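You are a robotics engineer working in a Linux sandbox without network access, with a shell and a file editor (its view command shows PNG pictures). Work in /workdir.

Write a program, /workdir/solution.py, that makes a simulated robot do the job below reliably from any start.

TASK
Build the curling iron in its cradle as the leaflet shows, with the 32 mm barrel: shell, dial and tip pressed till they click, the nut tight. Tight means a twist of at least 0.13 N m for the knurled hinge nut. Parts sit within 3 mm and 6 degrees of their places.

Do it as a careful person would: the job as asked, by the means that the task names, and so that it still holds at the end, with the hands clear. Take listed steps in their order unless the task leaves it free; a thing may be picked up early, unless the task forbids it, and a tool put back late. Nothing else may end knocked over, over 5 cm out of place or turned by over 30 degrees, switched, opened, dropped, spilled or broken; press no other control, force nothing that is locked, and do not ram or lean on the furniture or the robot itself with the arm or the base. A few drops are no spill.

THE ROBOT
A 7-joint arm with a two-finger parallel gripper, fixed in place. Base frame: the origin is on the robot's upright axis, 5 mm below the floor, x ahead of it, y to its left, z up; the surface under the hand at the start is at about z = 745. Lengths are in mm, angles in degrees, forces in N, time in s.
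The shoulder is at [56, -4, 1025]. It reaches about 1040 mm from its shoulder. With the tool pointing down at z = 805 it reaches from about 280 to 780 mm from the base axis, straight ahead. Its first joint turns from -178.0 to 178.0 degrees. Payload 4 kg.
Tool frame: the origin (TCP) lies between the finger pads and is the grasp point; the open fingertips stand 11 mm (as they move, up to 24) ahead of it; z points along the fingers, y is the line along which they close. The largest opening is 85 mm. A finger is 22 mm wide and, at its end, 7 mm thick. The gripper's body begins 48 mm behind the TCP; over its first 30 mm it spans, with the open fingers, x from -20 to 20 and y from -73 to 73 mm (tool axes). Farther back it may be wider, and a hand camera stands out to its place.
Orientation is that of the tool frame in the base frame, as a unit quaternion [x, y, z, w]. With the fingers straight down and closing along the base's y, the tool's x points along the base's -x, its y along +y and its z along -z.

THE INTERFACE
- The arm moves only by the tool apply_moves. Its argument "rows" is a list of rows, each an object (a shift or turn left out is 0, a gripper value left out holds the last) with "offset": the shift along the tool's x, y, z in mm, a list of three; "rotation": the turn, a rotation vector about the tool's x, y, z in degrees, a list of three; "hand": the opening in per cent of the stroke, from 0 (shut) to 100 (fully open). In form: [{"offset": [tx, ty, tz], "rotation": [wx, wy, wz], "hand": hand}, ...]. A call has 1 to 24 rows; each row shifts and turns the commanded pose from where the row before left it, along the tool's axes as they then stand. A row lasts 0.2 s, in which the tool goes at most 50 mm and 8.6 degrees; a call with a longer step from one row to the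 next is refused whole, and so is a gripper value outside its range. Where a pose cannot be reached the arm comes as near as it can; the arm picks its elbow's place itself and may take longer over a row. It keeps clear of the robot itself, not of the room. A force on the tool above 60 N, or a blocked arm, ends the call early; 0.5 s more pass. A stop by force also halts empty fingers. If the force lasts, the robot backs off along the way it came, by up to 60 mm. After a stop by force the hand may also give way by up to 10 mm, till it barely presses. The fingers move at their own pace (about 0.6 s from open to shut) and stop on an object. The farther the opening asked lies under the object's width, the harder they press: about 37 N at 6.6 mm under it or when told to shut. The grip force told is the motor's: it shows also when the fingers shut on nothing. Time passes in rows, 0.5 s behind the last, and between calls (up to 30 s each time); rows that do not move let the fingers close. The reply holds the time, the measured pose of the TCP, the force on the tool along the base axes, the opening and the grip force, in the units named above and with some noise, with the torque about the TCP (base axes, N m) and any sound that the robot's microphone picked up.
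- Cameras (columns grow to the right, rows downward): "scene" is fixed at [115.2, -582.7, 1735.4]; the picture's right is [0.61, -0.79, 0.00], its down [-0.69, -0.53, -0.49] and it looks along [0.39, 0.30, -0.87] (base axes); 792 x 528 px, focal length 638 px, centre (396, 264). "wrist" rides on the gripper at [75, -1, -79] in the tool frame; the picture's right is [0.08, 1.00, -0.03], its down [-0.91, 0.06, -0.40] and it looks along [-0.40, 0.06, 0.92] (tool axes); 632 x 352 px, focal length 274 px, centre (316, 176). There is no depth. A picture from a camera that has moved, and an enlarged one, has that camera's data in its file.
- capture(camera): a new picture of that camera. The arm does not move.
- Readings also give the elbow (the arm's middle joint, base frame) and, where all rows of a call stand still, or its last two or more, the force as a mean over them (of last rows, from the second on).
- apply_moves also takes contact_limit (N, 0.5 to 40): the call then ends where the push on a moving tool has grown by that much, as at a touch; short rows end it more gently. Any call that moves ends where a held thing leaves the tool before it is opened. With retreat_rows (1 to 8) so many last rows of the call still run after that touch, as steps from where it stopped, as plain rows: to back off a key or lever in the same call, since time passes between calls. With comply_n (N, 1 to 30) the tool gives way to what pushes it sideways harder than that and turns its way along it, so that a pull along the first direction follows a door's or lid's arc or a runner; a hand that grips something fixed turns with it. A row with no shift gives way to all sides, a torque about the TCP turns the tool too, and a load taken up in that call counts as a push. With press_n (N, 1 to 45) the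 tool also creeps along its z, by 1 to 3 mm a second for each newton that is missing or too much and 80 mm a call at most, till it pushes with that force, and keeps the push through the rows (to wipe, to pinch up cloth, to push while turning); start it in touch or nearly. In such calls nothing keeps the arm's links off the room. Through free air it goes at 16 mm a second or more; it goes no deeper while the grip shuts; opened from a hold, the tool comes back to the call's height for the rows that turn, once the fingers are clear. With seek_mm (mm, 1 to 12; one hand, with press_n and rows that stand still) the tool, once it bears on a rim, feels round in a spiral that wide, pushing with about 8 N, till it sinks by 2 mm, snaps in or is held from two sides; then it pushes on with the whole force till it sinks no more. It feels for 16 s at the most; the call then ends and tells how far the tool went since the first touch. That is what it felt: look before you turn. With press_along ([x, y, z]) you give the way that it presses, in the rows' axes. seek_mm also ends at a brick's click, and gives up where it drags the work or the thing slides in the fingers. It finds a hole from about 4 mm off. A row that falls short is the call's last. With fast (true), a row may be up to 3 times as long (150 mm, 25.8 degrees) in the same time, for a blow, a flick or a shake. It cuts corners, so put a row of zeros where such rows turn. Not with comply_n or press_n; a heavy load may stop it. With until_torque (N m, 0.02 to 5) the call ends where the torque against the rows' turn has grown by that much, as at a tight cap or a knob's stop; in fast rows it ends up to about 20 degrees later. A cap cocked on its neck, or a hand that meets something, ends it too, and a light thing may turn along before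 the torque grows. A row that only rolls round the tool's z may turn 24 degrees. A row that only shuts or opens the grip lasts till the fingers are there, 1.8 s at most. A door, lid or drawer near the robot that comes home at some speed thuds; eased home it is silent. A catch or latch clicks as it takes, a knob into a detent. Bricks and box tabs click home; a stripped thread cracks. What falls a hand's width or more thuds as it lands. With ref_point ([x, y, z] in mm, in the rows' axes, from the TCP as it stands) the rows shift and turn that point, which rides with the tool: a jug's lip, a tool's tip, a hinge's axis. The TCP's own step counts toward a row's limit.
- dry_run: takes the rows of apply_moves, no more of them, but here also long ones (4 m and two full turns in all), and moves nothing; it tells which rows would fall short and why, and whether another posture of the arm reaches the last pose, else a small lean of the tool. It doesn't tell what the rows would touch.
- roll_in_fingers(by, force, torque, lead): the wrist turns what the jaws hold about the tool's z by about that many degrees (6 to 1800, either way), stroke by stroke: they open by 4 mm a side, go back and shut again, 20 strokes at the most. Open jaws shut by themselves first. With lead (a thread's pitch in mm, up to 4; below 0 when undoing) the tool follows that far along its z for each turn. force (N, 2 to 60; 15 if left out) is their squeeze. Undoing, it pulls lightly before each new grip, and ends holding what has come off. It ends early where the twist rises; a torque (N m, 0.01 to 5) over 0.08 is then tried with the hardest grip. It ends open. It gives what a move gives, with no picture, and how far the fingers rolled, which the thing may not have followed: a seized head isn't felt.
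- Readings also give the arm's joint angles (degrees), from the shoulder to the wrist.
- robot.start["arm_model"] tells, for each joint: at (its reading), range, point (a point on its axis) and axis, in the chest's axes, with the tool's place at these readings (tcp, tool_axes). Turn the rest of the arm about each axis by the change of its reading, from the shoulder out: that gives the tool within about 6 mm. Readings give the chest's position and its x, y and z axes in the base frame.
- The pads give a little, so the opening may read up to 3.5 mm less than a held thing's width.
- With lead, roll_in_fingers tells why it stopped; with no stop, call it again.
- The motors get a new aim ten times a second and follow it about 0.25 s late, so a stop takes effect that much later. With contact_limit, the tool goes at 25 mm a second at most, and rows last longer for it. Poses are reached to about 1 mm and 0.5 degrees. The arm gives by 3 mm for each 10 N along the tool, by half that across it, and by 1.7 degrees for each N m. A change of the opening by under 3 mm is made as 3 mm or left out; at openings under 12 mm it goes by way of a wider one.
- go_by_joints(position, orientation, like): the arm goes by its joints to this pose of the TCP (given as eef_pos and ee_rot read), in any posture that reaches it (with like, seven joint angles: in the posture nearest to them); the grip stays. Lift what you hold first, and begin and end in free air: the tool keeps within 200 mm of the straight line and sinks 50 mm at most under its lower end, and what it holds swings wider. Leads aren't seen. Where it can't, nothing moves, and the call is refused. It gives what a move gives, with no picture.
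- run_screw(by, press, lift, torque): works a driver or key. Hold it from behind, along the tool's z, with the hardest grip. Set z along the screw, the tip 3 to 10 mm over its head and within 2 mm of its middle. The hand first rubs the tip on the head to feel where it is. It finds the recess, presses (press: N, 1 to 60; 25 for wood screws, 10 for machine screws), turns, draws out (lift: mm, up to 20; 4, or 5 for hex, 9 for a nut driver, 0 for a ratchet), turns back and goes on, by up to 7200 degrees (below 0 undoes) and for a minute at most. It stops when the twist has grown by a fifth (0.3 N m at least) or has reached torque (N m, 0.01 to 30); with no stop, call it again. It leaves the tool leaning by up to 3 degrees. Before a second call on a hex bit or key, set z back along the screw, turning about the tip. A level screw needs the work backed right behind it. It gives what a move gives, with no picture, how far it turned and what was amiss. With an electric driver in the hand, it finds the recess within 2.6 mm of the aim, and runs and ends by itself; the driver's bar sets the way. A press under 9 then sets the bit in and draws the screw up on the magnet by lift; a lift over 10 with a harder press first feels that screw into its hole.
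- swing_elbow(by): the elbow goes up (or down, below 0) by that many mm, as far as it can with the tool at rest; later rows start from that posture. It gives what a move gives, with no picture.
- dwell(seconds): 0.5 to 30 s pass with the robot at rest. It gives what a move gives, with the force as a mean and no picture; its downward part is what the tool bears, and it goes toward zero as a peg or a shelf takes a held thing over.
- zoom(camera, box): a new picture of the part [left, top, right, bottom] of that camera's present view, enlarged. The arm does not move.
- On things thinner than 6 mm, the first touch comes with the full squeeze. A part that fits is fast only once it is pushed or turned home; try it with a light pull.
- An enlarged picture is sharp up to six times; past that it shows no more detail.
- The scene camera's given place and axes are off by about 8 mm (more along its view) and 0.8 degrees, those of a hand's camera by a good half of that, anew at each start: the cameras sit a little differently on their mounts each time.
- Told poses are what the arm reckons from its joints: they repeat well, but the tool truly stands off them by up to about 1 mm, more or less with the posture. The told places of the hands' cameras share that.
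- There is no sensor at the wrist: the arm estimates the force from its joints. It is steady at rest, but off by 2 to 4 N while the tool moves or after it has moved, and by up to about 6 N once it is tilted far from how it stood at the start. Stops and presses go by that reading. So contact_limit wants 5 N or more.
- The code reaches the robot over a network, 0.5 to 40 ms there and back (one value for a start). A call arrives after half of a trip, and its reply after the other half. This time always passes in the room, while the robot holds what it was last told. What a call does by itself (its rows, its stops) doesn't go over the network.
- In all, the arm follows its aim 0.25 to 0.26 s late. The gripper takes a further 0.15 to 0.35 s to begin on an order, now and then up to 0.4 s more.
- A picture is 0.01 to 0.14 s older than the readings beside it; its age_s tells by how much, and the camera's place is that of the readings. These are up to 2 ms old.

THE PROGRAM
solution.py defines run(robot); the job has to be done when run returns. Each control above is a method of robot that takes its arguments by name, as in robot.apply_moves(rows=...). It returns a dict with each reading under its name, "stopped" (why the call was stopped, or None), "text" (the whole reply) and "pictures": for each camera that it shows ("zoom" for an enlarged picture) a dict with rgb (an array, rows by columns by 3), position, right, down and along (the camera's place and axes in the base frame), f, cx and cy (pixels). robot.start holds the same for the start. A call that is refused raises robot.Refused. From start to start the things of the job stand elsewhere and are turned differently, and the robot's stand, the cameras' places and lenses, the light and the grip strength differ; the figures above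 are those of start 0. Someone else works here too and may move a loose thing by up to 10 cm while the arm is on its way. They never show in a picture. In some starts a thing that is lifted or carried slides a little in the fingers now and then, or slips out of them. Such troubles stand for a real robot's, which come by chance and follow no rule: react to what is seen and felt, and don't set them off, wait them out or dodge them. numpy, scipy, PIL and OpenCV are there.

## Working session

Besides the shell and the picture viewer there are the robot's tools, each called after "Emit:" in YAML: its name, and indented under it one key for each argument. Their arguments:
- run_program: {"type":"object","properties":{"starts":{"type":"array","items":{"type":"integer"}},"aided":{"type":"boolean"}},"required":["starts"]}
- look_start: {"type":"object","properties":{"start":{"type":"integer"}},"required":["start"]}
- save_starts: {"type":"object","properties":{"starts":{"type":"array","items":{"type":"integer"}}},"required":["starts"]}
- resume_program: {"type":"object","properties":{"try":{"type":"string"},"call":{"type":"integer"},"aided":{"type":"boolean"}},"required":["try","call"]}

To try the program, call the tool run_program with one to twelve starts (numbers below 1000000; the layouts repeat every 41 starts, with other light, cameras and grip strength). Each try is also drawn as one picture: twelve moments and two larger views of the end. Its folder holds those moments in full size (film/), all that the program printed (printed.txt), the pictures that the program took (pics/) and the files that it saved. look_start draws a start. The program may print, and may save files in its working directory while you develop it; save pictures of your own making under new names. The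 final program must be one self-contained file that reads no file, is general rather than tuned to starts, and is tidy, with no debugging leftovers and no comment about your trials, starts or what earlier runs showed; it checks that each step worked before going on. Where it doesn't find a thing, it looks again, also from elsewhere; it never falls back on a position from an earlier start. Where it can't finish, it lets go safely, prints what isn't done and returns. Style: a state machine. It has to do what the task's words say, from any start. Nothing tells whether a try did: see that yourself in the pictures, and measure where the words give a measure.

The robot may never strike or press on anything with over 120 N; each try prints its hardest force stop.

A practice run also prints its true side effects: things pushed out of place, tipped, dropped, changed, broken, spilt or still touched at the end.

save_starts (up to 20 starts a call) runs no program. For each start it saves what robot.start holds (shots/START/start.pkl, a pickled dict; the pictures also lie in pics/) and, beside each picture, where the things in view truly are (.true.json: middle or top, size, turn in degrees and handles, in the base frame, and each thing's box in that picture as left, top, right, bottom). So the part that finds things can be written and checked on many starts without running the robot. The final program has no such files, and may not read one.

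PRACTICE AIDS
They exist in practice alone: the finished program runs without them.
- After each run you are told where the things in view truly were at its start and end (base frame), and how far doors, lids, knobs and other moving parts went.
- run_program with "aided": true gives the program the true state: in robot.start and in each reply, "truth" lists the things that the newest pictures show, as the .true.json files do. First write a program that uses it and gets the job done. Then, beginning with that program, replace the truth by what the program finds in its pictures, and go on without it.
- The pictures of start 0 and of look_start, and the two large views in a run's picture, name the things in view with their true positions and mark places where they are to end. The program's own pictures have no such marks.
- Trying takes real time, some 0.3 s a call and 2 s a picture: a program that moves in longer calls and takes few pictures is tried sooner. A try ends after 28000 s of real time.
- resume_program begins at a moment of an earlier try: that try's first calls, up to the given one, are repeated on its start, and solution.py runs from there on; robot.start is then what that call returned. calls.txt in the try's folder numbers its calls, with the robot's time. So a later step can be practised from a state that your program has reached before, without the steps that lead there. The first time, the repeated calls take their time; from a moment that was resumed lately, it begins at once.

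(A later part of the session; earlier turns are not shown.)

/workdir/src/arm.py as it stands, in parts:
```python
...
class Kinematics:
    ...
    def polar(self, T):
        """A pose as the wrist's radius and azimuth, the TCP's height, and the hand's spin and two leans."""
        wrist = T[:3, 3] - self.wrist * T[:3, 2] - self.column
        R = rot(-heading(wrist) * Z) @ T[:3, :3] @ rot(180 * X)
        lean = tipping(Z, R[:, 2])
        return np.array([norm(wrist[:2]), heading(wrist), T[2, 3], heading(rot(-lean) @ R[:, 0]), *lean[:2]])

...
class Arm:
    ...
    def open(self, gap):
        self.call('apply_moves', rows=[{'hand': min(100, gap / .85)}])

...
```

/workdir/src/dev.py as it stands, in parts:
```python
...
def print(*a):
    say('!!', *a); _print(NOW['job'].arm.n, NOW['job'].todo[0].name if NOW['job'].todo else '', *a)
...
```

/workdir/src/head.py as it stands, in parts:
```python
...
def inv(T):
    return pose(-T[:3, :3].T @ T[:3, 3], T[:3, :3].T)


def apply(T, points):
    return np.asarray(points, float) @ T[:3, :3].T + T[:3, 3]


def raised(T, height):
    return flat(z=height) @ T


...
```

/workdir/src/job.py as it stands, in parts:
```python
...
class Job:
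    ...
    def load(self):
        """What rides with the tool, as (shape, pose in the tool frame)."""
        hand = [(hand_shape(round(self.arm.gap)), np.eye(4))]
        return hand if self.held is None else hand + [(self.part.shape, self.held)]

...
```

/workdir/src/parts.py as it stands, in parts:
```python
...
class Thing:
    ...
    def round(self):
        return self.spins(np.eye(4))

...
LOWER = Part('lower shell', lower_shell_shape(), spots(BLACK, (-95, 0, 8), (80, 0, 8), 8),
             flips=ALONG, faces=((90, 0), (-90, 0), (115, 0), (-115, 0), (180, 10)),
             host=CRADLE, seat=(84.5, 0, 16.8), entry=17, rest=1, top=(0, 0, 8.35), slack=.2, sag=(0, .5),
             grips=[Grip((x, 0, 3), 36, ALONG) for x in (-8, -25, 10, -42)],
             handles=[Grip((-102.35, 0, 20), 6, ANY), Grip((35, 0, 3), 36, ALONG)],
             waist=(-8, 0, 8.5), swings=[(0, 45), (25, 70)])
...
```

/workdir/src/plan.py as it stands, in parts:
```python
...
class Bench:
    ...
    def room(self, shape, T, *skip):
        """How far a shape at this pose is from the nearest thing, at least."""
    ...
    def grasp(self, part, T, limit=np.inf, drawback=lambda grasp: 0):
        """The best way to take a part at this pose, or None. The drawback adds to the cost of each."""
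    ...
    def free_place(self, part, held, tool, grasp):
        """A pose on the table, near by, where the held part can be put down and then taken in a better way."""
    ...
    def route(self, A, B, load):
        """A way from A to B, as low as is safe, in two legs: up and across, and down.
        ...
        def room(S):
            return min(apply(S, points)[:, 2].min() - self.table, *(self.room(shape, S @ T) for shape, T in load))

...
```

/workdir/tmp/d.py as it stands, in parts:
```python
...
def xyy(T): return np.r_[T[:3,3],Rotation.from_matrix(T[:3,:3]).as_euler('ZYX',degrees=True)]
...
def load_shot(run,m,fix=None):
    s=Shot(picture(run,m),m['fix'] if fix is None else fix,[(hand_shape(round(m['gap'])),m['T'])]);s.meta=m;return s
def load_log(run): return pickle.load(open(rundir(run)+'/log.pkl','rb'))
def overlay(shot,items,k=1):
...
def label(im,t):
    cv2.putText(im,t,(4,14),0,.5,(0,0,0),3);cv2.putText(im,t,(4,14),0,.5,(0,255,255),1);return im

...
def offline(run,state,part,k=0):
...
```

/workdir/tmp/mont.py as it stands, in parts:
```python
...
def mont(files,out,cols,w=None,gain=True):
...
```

```bash
cd /workdir && grep -v -E "^   #[0-9]+ locate" runs/116_start479/log.txt | cut -c1-220 | head -90; echo; grep -v -E "^   #[0-9]+ locate" runs/116_start476/log.txt | cut -c1-220 | head -40
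```

```text
0 t0 cpu0 FIND_CRADLE lower shell 
   #0 find_cradle cradle 12 0.87 [-3.25 -0.21  0.22  0.   -0.    0.01]
44 t50 cpu4 CALIBRATE_CAMERA lower shell 
   calib [ 660.71 -207.77  733.96 -102.65] [-7.61  3.44  6.06  0.33  0.31  0.05] 1.00
77 t100 cpu6 TAKE_STOCK lower shell 
122 t178 cpu33 APPROACH lower shell 
   #13 sight lower shell 2 0.98 [ 0.64 -0.25 -0.13 -0.    0.   -0.02]
   #14 sight lower shell 2 0.95 [ 0.08 -0.26 -0.11 -0.    0.   -0.02]
132 t194 cpu37 TAKE lower shell polar [673. -40. 780.   6.   2. -20.] final False opening 20 width 6
      137 apply   F [1.1, -0.25, 0.74] gap 5.5  
138 t200 cpu37 SET_DOWN lower shell 
      141 apply 7  F [1.9, -1.7, 2.7] gap 6.1 stopped in row 7 
143 t224 cpu48 INSPECT lower shell 
143 t224 cpu48 APPROACH lower shell 
   #15 sight lower shell 3 0.22 [ 5.09 -0.55  0.01  0.    0.    1.07]
!! approach: the lower shell is no longer where it was
152 t241 cpu52 RECOVER lower shell 
152 t241 cpu52 APPROACH lower shell 
152 t241 cpu52 LOOK_FOR_PART lower shell 
364 t493 cpu355 LOOK_ON_WORK lower shell 
   #88 sight_cradle cradle 1 0.99 [0.04 0.14 0.11 0.   0.   0.02]
   #89 look_on_work lower shell 4 0.50 [-0.47  2.74  1.35  1.79 -0.22  0.55]
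   #90 look_on_work lower shell 4 0.51 [-0.5   1.33 -0.14  1.72  0.15 -0.58]
   #91 sight_cradle cradle 1 0.99 [-0.22  0.   -0.29  0.    0.    0.01]
   #92 look_on_work lower shell 4 0.50 [-0.57  4.29  0.32  0.73  0.6   1.25]
   #93 look_on_work lower shell 4 0.63 [ 0.39  0.85  0.24  0.85 -0.02  0.46]
   #94 sight_cradle cradle 1 1.00 [ 0.04 -0.13  0.21  0.    0.   -0.02]
   #95 look_on_work lower shell 4 0.26 [ 0.38  0.62 -0.28  0.38 -0.14  0.06]
   #96 look_on_work lower shell 4 0.33 [-0.37  0.13  0.14  0.45 -0.52  0.1 ]
397 t683 cpu396 APPROACH lower shell 
   #97 sight lower shell 3 0.77 [  -4.95    0.02   37.51 -180.     -0.      0.25]
404 t694 cpu399 APPROACH lower shell 
   #98 sight lower shell 3 0.46 [ -28.89   -0.03   37.62   -0.   -179.51    0.  ]
!! approach: the lower shell is no longer where it was
!! Not done: lower shell, 32 mm barrel, board, swivel, button, upper shell, dial, clamp, nut, tip.

0 t0 cpu0 FIND_CRADLE lower shell 
   #0 find_cradle cradle 12 0.79 [-3.59 -0.03 -0.92  0.   -0.    0.24]
43 t50 cpu4 CALIBRATE_CAMERA lower shell 
   calib [ 482.94 -362.02  733.56 -132.57] [-4.65  3.84 -5.09  0.19 -0.17  0.32] 1.00
73 t97 cpu6 TAKE_STOCK lower shell 
121 t178 cpu31 APPROACH lower shell 
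   #13 sight lower shell 3 0.99 [ 0.31  0.54  0.26  0.    0.   -0.  ]
   #14 sight lower shell 3 0.99 [ 0.22 -0.17  0.11  0.   -0.   -0.01]
134 t198 cpu35 TAKE lower shell polar [712. -73. 761.  50.  15. -13.] final False opening 50 width 36
      139 apply   F [0.96, -0.11, 1.78] gap 36.0  
140 t204 cpu35 SET_DOWN lower shell 
      144 apply 7  F [0.4, 0.4, 1.3] gap 36.0 stopped in row 8 
146 t226 cpu41 INSPECT lower shell 
146 t226 cpu41 APPROACH lower shell 
   #15 sight lower shell 3 0.97 [-1.08  0.16  0.16  0.   -0.   -0.25]
   #16 sight lower shell 3 0.98 [ 0.28 -0.05  0.24  0.   -0.    0.  ]
157 t237 cpu44 TAKE lower shell polar [ 449.  -27.  759. -107.   -0.   -0.] final True opening 50 width 36
      164 apply   F [2.09, 0.5, -0.22] gap 36.0  
   #17 sight_held lower shell 3 0.99 [-0.17 -0.07 -0.02 -0.    0.14 -0.12]
   #18 sight_held lower shell 3 0.99 [-0.12 -0.08 -0.14  0.    0.21 -0.13]
169 t247 cpu44 CARRY lower shell 
   #19 sight_held lower shell 3 0.98 [-0.02 -0.   -0.    0.    0.02  0.01]
   #20 sight_held lower shell 3 0.98 [ 0.03 -0.02 -0.12 -0.    0.08 -0.  ]
   #21 sight_cradle cradle 1 0.99 [-0.09  0.12  0.46  0.   -0.    0.01]
176 t253 cpu45 INSERT lower shell 
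      181 apply 6 err [0.04 0.29 0.13] rot [ 0.  -0.1  0.1] F [0.7, 0.0, 0.2] gap 36.0 stopped in row 17 
181 t260 cpu45 RELEASE lower shell 
185 t264 cpu45 CHECK lower shell 
   #22 sight_cradle cradle 1 0.99 [ 0.08 -0.07 -0.59  0.    0.   -0.01]
   #23 sight_built lower shell 4 0.93 [-0.03  0.27  0.21  0.    0.15 -0.05]
   #24 sight_built lower shell 4 0.94 [-0.02  0.27  0.21  0.    0.16 -0.05]
195 t272 cpu45 INSPECT 32 mm barrel 
195 t272 cpu45 APPROACH 32 mm barrel 
   #25 sight 32 mm barrel 2 0.99 [-0.39 -0.37  0.05 -0.    0.   -0.03]
   #26 sight 32 mm barrel 2 1.00 [ 0.    0.32  0.13 -0.   -0.    0.04]
205 t285 cpu47 TAKE 32 mm barrel polar [587. -16. 771.  72.  -0.   0.] final True opening 36 width 21.8
      211 apply   F [0.52, 0.62, 1.55] gap 22.0  
   #27 sight_held 32 mm barrel 3 1.00 [ 0.05 -0.07 -0.    0.    0.03 -0.18]
   #28 sight_held 32 mm barrel 3 0.99 [ 0.07 -0.07 -0.03 -0.    0.03 -0.18]
216 t294 cpu47 CARRY 32 mm barrel 
```

View /workdir/runs/116_start479/film.png

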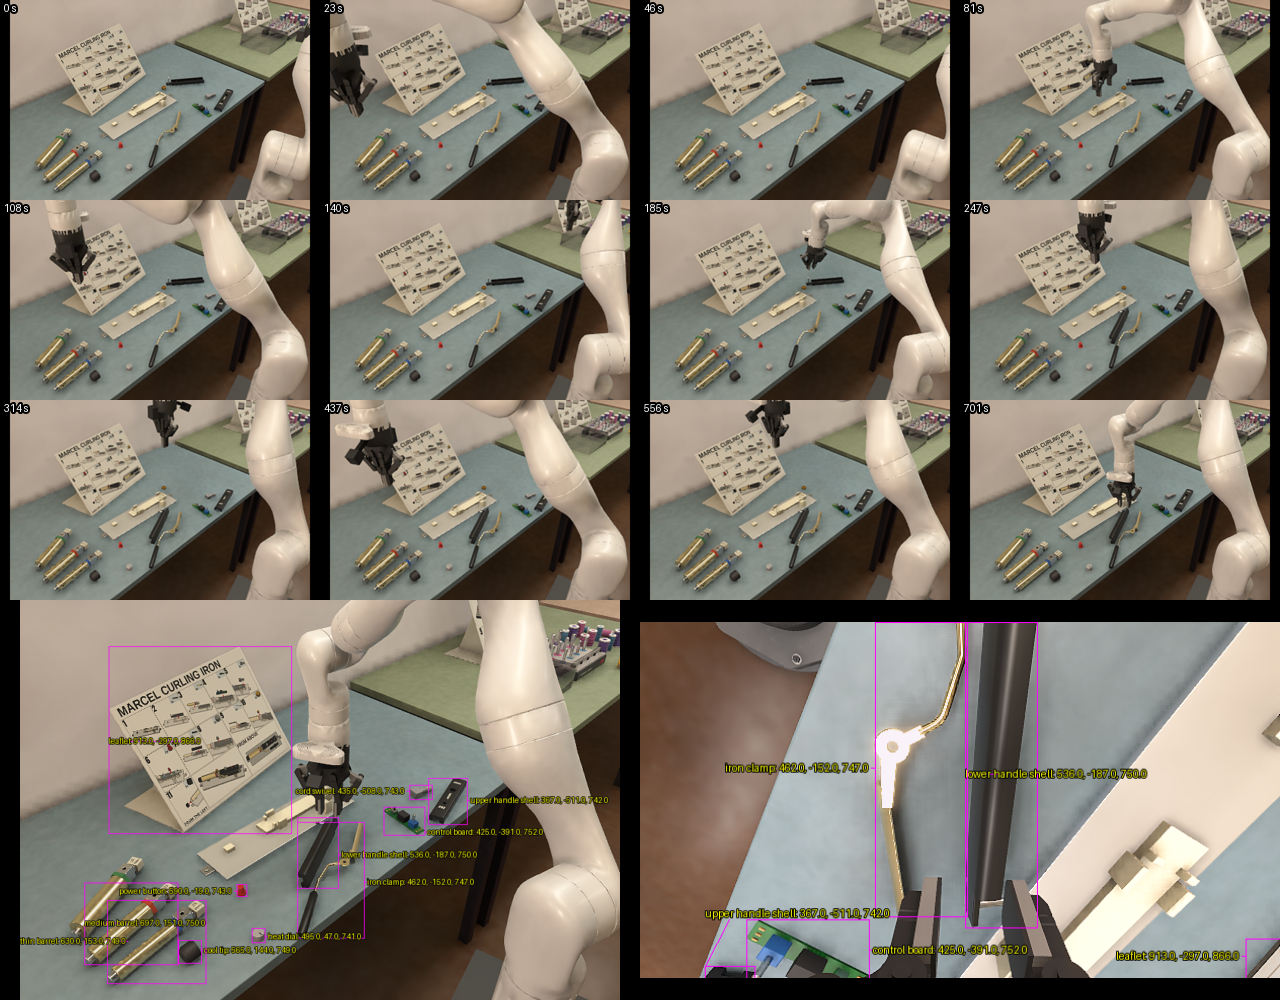

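```bash
cd /workdir && cat > tmp/q88.py <<'E'
exec(open('/workdir/tmp/d.py').read())
run='116_479'
j=offline(run,'set_down','lower'); k=j.arm.kinematics
print('held',xyy(j.arm.aim@j.held),'grasp',xyy(j.grasp.tool))
T=j.bench.free_place(LOWER,j.held,j.arm.aim,j.grasp); print('put',xyy(T),'middle',apply(T,(-13.7,0,0)))
first=T@inv(j.held)
a,b=j.bench.route(j.arm.aim,raised(first,20),j.load())
for S in [j.arm.aim,*a,*b]: print(k.polar(S).round(),xyy(S@j.held).round(),'room %.0f'%j.bench.room(LOWER.shape,S@j.held))
L=load_log(run);e=L[15]
ims=[]
for m in e['shots']:
    s=load_shot(run,m);ims.append(label(cv2.resize(overlay(s,[(LOWER.shape,e['T0'])]),(632,352)),'15'))
for i in (89,93):
  for m in L[i]['shots'][:3]:
    s=load_shot(run,m);ims.append(label(cv2.resize(overlay(s,[(LOWER.shape,L[i]['T'])]),(632,352)),str(i)))
mont(ims,'/workdir/tmp/a.png',3,gain=False)
for i,e in enumerate(L):
    if 15<i<88 and e['share']>.5: print(i,'%.2f'%e['share'],xyy(e['T0']).round(),xyy(e['T']).round())
E
python3 tmp/q88.py; sed -n 132,152p runs/116_start479/calls.txt | tr '\n' ';'; grep -n "def lower_shell_shape" -A13 src/models.py;  grep -n "def stud" -A3 src/models.py; sed -n 80,180p src/find.py
```

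```text
held [ 590.25 -562.57  758.55 -138.57   -0.05   -0.07] grasp [-101.08   -4.72   46.6   105.    -20.    180.  ]
put [ 531.5  -177.42  733.96   96.13    0.      0.  ] middle [ 532.96 -191.04  733.96]
[674. -40. 805.   7.   2. -20.] [ 590. -563.  759. -139.   -0.   -0.] room 18
[674. -40. 841.   7.   2. -20.] [ 590. -563.  794. -139.   -0.   -0.] room 46
[672. -39. 841.  -0.   1. -18.] [ 580. -541.  792. -144.    1.   -2.] room 45
[670. -38. 841.  -7.   1. -17.] [ 570. -518.  791. -150.    2.   -4.] room 44
[668. -38. 841. -14.  -0. -15.] [ 561. -496.  790. -156.    2.   -6.] room 37
[666. -37. 841. -21.  -1. -13.] [ 553. -473.  791. -162.    2.   -8.] room 34
[664. -36. 841. -28.  -2. -12.] [ 545. -450.  791. -168.    2.  -10.] room 30
[662. -35. 841. -34.  -2. -10.] [ 539. -427.  792. -174.    1.  -11.] room 31
[660. -34. 841. -41.  -3.  -8.] [ 533. -404.  794. -180.    0.  -12.] room 30
[658. -33. 841. -48.  -4.  -7.] [ 528. -382.  796.  174.   -1.  -13.] room 28
[656. -32. 841. -55.  -5.  -5.] [ 524. -360.  798.  168.   -2.  -13.] room 27
[654. -32. 841. -62.  -5.  -3.] [ 521. -339.  800.  162.   -3.  -13.] room 23
[652. -31. 841. -68.  -6.  -2.] [ 519. -319.  801.  156.   -4.  -13.] room 22
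[650. -30. 841. -75.  -7.  -0.] [ 518. -299.  803.  150.   -5.  -12.] room 19
[648. -29. 841. -82.  -8.   1.] [ 518. -281.  804.  144.   -6.  -12.] room 18
[646. -28. 841. -89.  -8.   3.] [ 518. -263.  805.  138.   -6.  -10.] room 17
[644. -27. 841. -96.  -9.   5.] [ 519. -247.  805.  132.   -6.   -9.] room 17
[ 642.  -26.  841. -103.  -10.    6.] [ 520. -232.  805.  126.   -6.   -8.] room 17
[ 640.  -26.  841. -109.  -11.    8.] [ 522. -218.  804.  120.   -6.   -6.] room 17
[ 638.  -25.  841. -116.  -11.   10.] [ 524. -206.  802.  114.   -5.   -4.] room 18
[ 636.  -24.  841. -123.  -12.   11.] [ 527. -195.  800.  108.   -4.   -3.] room 19
[ 634.  -23.  841. -130.  -13.   13.] [ 529. -185.  797.  102.   -2.   -1.] room 19
[ 632.  -22.  841. -137.  -14.   15.] [ 532. -177.  794.   96.    0.   -0.] room 23
[ 632.  -22.  801. -137.  -14.   15.] [ 532. -177.  754.   96.    0.   -0.] room 17
16 0.63 [ 526. -203.  734.  -75.    0.   -0.] [ 504. -182.  752.  105.   -0.   90.]
19 0.52 [ 506. -158.  752.  105.    0.   90.] [ 504. -181.  752.  -75.    0.  -90.]
20 0.60 [ 552. -193.  752.  -76.    0.   90.] [ 504. -182.  752.  105.   -0.   90.]
22 0.52 [ 538. -140.  752.  104.    0.  -90.] [ 504. -181.  752.  -75.    0.  -90.]
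23 0.60 [ 546. -170.  752.  105.    0.  -90.] [ 504. -181.  752.  105.   -0.   90.]
24 0.59 [ 529. -175.  752.  105.    0.  -90.] [ 528. -204.  752.  -76.   -0.   90.]
25 0.63 [ 508. -181.  757.  105.    0.  115.] [ 504. -181.  752.  105.   -0.   90.]
26 0.59 [ 527. -203.  757.  -76.    0.  115.] [ 521. -177.  752.  105.   -0.  -90.]
27 0.69 [ 534. -174.  757.  -75.    0.  115.] [ 527. -175.  758.  -75.    0.  115.]
28 0.64 [ 499. -199.  758.  -76.    0. -115.] [ 531. -189.  758.  -75.    0.  115.]
29 0.55 [ 538. -187.  757.  105.   -0. -115.] [ 535. -188.  752.  105.   -0.  -90.]
31 0.57 [ 501. -139.  766.  105.   10. -180.] [ 524. -166.  758.  -75.    0.  115.]
32 0.55 [ 527. -194.  765.  -73.   10.  180.] [ 503. -176.  752.  105.    0.   90.]
33 0.52 [ 515. -191.  766.  106.   10. -180.] [ 541. -211.  752.  -75.   -0.   90.]
34 0.66 [ 512. -178.  743.  105.   -0.    0.] [ 531. -195.  766.  -75.    0.  115.]
37 0.60 [ 511. -180.  759.  104.   -0.   90.] [ 511. -180.  759.  105.   -0.   90.]
40 0.62 [ 544. -165.  760.  105.    0.  -90.] [ 512. -180.  765.  104.   -0.  115.]
42 0.55 [ 522. -182.  760.  105.    0.  -90.] [ 520. -178.  760.  105.   -0.  -90.]
43 0.62 [ 506. -182.  765.  106.   -0.  115.] [ 511. -180.  760.  105.   -0.   90.]
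44 0.66 [ 532. -175.  765.  -75.   -0.  115.] [ 526. -175.  765.  -75.   -0.  115.]
45 0.58 [ 525. -205.  765.  -76.    0.  115.] [ 527. -204.  760.  -76.   -0.   90.]
46 0.60 [ 535. -188.  765.  105.    0. -115.] [ 530. -190.  765.  105.   -0. -115.]
47 0.66 [ 528. -161.  765.  105.   -0. -115.] [ 530. -190.  765.  -75.    0.  115.]
48 0.54 [ 492. -170.  766.  -76.    0. -115.] [ 523. -166.  766.  -75.    0.  115.]
49 0.63 [ 530. -206.  773.  -74.   10. -180.] [ 512. -180.  765.  104.   -0.  115.]
50 0.63 [ 513. -185.  774.  105.   10. -180.] [ 534. -207.  766.  -75.   -0.  115.]
54 0.65 [ 532. -224.  734.  -75.   -0.   -0.] [ 506. -196.  752.  105.   -0.   90.]
55 0.57 [ 511. -173.  752.  104.   -0.   90.] [ 512. -179.  752.  105.   -0.   90.]
56 0.54 [ 515. -190.  752.  104.   -0.   90.] [ 515. -188.  752.  105.   -0.   90.]
58 0.66 [ 513. -179.  752.  -75.    0.  -90.] [ 506. -154.  757.  105.    0.  115.]
59 0.65 [ 503. -216.  752.  -75.   -0.  -90.] [ 507. -181.  757.  105.   -0.  115.]
60 0.53 [ 519. -204.  752.  -75.    0.  -90.] [ 519. -205.  752.  -75.    0.  -90.]
61 0.63 [ 509. -165.  758.  105.    0.  115.] [ 512. -175.  758.  105.    0.  115.]
62 0.69 [ 515. -189.  758.  104.   -0.  115.] [ 514. -186.  758.  105.   -0.  115.]
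63 0.64 [ 535. -173.  757.  -75.    0.  115.] [ 530. -175.  752.  -75.    0.   90.]
64 0.64 [ 512. -179.  758.  -75.   -0. -115.] [ 506. -154.  758.  105.    0.  115.]
65 0.63 [ 517. -194.  758.  -75.    0. -115.] [ 512. -175.  758.  105.    0.  115.]
68 0.66 [ 540. -219.  765.  -78.   10. -180.] [ 514. -186.  757.  105.   -0.  115.]
72 0.60 [ 539. -217.  742.  -75.   -0.    0.] [ 519. -197.  760.  105.    0.   90.]
73 0.58 [ 512. -171.  759.  104.   -0.   90.] [ 512. -169.  759.  104.   -0.   90.]
74 0.54 [ 517. -188.  759.  104.   -0.   90.] [ 516. -184.  759.  105.   -0.   90.]
76 0.68 [ 515. -178.  759.  -76.    0.  -90.] [ 509. -158.  765.  105.    0.  115.]
78 0.60 [ 519. -197.  759.  -75.   -0.  -90.] [ 512. -171.  759.  104.   -0.   90.]
79 0.68 [ 514. -176.  765.  104.   -0.  115.] [ 515. -179.  765.  105.   -0.  115.]
80 0.62 [ 520. -200.  766.  105.   -0.  115.] [ 519. -197.  766.  105.    0.  115.]
81 0.64 [ 505. -144.  766.  104.   -0.  115.] [ 507. -150.  766.  105.   -0.  115.]
82 0.68 [ 514. -178.  766.  -75.   -0. -115.] [ 509. -157.  766.  105.    0.  115.]
83 0.67 [ 521. -205.  766.  -75.   -0. -115.] [ 515. -179.  766.  105.   -0.  115.]
87 0.67 [ 535. -188.  773.  -78.   10. -180.] [ 510. -162.  765.  105.    0.  115.]
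132 194.1 s zoom;133 195.0 s apply_moves;134 195.7 s apply_moves;135 196.4 s apply_moves;136 198.2 s apply_moves;137 199.5 s apply_moves;138 200.5 s apply_moves;139 217.3 s apply_moves;140 218.2 s apply_moves;141 220.2 s apply_moves;142 222.2 s apply_moves;143 223.8 s apply_moves;144 224.9 s apply_moves;145 230.3 s apply_moves;146 233.2 s apply_moves;147 235.3 s swing_elbow;148 236.4 s dwell;149 236.5 s zoom;150 236.5 s zoom;151 236.6 s zoom;152 240.6 s apply_moves;33:def lower_shell_shape():
34-    s = Shape().box(-81.15, 81.15, -12.4, 12.4, 0, 8.35)
35-    for k in (-1, 1):
36-        bend = [(k * (13.8 + 4.2 * np.sin(a)), 4.2 - 4.2 * np.cos(a)) for a in np.linspace(0, np.pi / 2, 5)]
37-        s.prism([(k * 12.4, 0), *bend, (k * 18, 17), (k * 12.4, 17)], -85.2, 85.2, 0)
38-        s.rod((-85.2, k * 13.8, 4.2), (85.2, k * 13.8, 4.2), 4.2)
39-        s.box(k * 85.2, k * 81.15, -7.9, 7.9, 0, 9.3)
40-        for j in (-1, 1):
41-            s.box(j * 85.2, j * 81.15, k * 7.9, k * 12.4, 0, 17)
42-    s.box(-58.7, -56.4, -12.4, 12.4, 8.35, 14.8).box(55.3, 57.6, -12.4, 12.4, 8.35, 14.8)
43-    s.box(-112.6, -85.2, -10.7, 10.7, 0, 5.2)
44-    return stud(s)
45-
46-
25:def stud(shape):
26-    return shape.lathe((-102.35, 0, 0), Z, [(5.2, 3), (48.2, 3), (49.2, 2)])
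27-
28-
    def candidates(self, thing, taken=(), face=np.eye(4), count=7):
        """The likeliest poses of a thing that rests like the face, where no (shape, pose) is taken."""
        eye = 1e5 * face[2, :3]
        P, D = thing.shape.edges(eye)
        P, D, hidden = apply(face, P), D @ face[:3, :3].T, thing.shape.hides(P, eye)
        level = np.flatnonzero((abs(D[:, 2]) < .5) & ~hidden & (P[:, 2] < 100))
        level = level[::max(1, len(level) // 70)]
        radius = norm(P[:, :2]).max()
        step = 2 if radius < 60 else 4 if radius < 200 else 6
        rim = self.RIM
        tints, spots = zip(*thing.colours)
        points = np.vstack([P[level], apply(face, spots)])
        layers = [self.layer(int(round(z / 3 / step) * 3 * step), step) for z in points[:, 2]]
        ny, nx = np.array(layers[0][0].shape) - 2 * rim
        best, best_yaw = np.zeros((2, ny, nx), np.float32)
        for yaw in np.arange(0, 360, 360 if thing.spins(face) else np.degrees(1.4 * step / radius)):
            bins = 6 + np.round((heading(D[level].T) + 90 + yaw) / 22.5).astype(int) % 8
            cells = np.round(apply(flat(yaw=yaw), points)[:, :2] / step).astype(int) + rim
            sums = np.zeros((2, ny, nx), np.int16)
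            for layer, channel, (x, y) in zip(layers, [*bins, *tints], cells):
                sums[int(channel < 6)] += layer[channel][y:y + ny, x:x + nx]
            score = sums[0] / np.float32(100 * len(level)) * (sums[1] / np.float32(100 * len(tints)) + .15)
            best_yaw[score > best] = yaw
            best = np.maximum(best, score)
        if self.outline is not None:
            best *= cv2.fillConvexPoly(0 * best + .4, np.int32((self.outline - self.corner) / step), 1)
        found = []
        while best.max() > .03 and len(found) < count * (1 if any(fit.share > .55 for _, fit in found) else 3):
            y, x = np.unravel_index(best.argmax(), best.shape)
            T = flat(*self.corner + step * np.array([x, y]), self.table, best_yaw[y, x])
            if not covered(thing, T @ face, taken):
                fit = match(self.shots, thing, [T @ flat(yaw=yaw) @ face for yaw in thing.flips])
                found.append((best[y, x] * fit.share ** 2, fit))
            cv2.circle(best, (int(x), int(y)), 7, -1, -1)
        return [fit.pose for _, fit in sorted(found, key=lambda pair: -pair[0])]


def inland(outline, points):
    """How far these points lie within an outline, at least."""
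    return min(cv2.pointPolygonTest(outline, p[:2], True) for p in points)


def covered(thing, T, taken):
    """Whether much of a thing at this pose would lie in or under one of the taken (shape, pose)."""
    cloud = apply(T, thing.shape.cloud)
    cloud = (cloud + np.r_[cloud.mean(0)[:2], cloud[:, 2].min()] * (.1, .1, 2)) / (1.1, 1.1, 3)
    for shape, K in taken:
        local = apply(inv(K), cloud)
        if np.mean(shape.hides(local, 1e4 * K[2, :3]) | (shape.distance(local) < 0)) > thing.overlap:
            return True
    return False


def match(shots, thing, poses):
    """The best fit of a thing that rests within a few mm of one of these poses; the first is the likeliest."""
    shots = [s for s in shots if s.shows(apply(poses[0], thing.shape.cloud)).mean() > .15]
    shots = sorted(shots, key=lambda s: norm((s.cam - poses[0])[:3, 3]) / s.f)[:3]
    fits = []
    for T in poses:
        level = flat(*T[:3, 3], heading(T[:, 0]))
        turn = 0 if thing.spins(T) else 280 / max(16, norm(thing.shape.hull[:, :2]).max())
        T = search(shots, thing.shape, T, (7, 6, 0, 0, 0, turn), level)
        fit = refine(shots, thing.shape, T, (3, 3, .2, 0, 0, turn), level)
        fits.append(fit._replace(share=fit.share * min(1, fit.count / 80)))
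    return max(fits, key=lambda fit: .3 * np.log(fit.count * fit.share + 1)
               - (1 - fit.share) * (1 + .15 * (fit is not fits[0]) + .35 * (tilt(fit.pose) > 20)))


def match_perched(shots, thing, T):
    """Fits of a thing that lies about this pose on uneven ground, so that it may lean far."""
    middle, turn, fits = pose(thing.shape.cloud.mean(0)), min(15, 350 / norm(thing.shape.hull).max()), []
    spin = not thing.round
    for roll in range(-45, 46, 15):
        K = moved(T, T @ middle, (0, 0, 0, roll, 0, 0))
        for reach in (1, .5):
            K = search(shots, thing.shape, K, reach * np.array([3, 8, 8, 0, 2 * turn, spin * turn]), K @ middle)
            fit = refine(shots, thing.shape, K, (5, 5, 5, 9, 5, 5 * spin), K @ middle, widths=(2, 1.2, .6))
            K = fit.pose
        fits.append(fit)
    return fits


def or_leaning(fit, shots, part, T):
    """This fit, or a plainly better one about that pose, in which a long part leans on another thing."""
    fits = match_perched(shots, part, T) if part.waist and tilt(T) < 20 else []
    better = [other for other in fits if other.share > max(fit.share + .05, part.sure + .1) and other.count > 80]
    return max([fit, *better], key=lambda fit: fit.share)


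def by_pointer(shot, T):
    """The dial's pose, turned so that the dark line on its top points along its -x."""
    angles = np.arange(0, 360, .5)
    rays = np.c_[np.cos(np.radians(angles)), np.sin(np.radians(angles)), 0 * angles]
    points = rays[:, None] * np.linspace(4, 8.5, 12)[:, None] + 14 * Z
    light = shot.sample(shot.project(apply(T, points)), 1).mean((1, 2))
    dip = np.roll(light, 30) + np.roll(light, -30) - 2 * light
    dip = sum(np.roll(dip, k) for k in range(-8, 9))
    line, rough = pointer_shape(), T @ flat(yaw=angles[dip.argmax()] + 180)
    fine = refine([shot], line, rough, (1, 1, 0, 0, 0, 10), widths=(.6, .3, .2)).pose
    return T @ flat(yaw=heading((inv(T) @ fine)[:, 0]))
```

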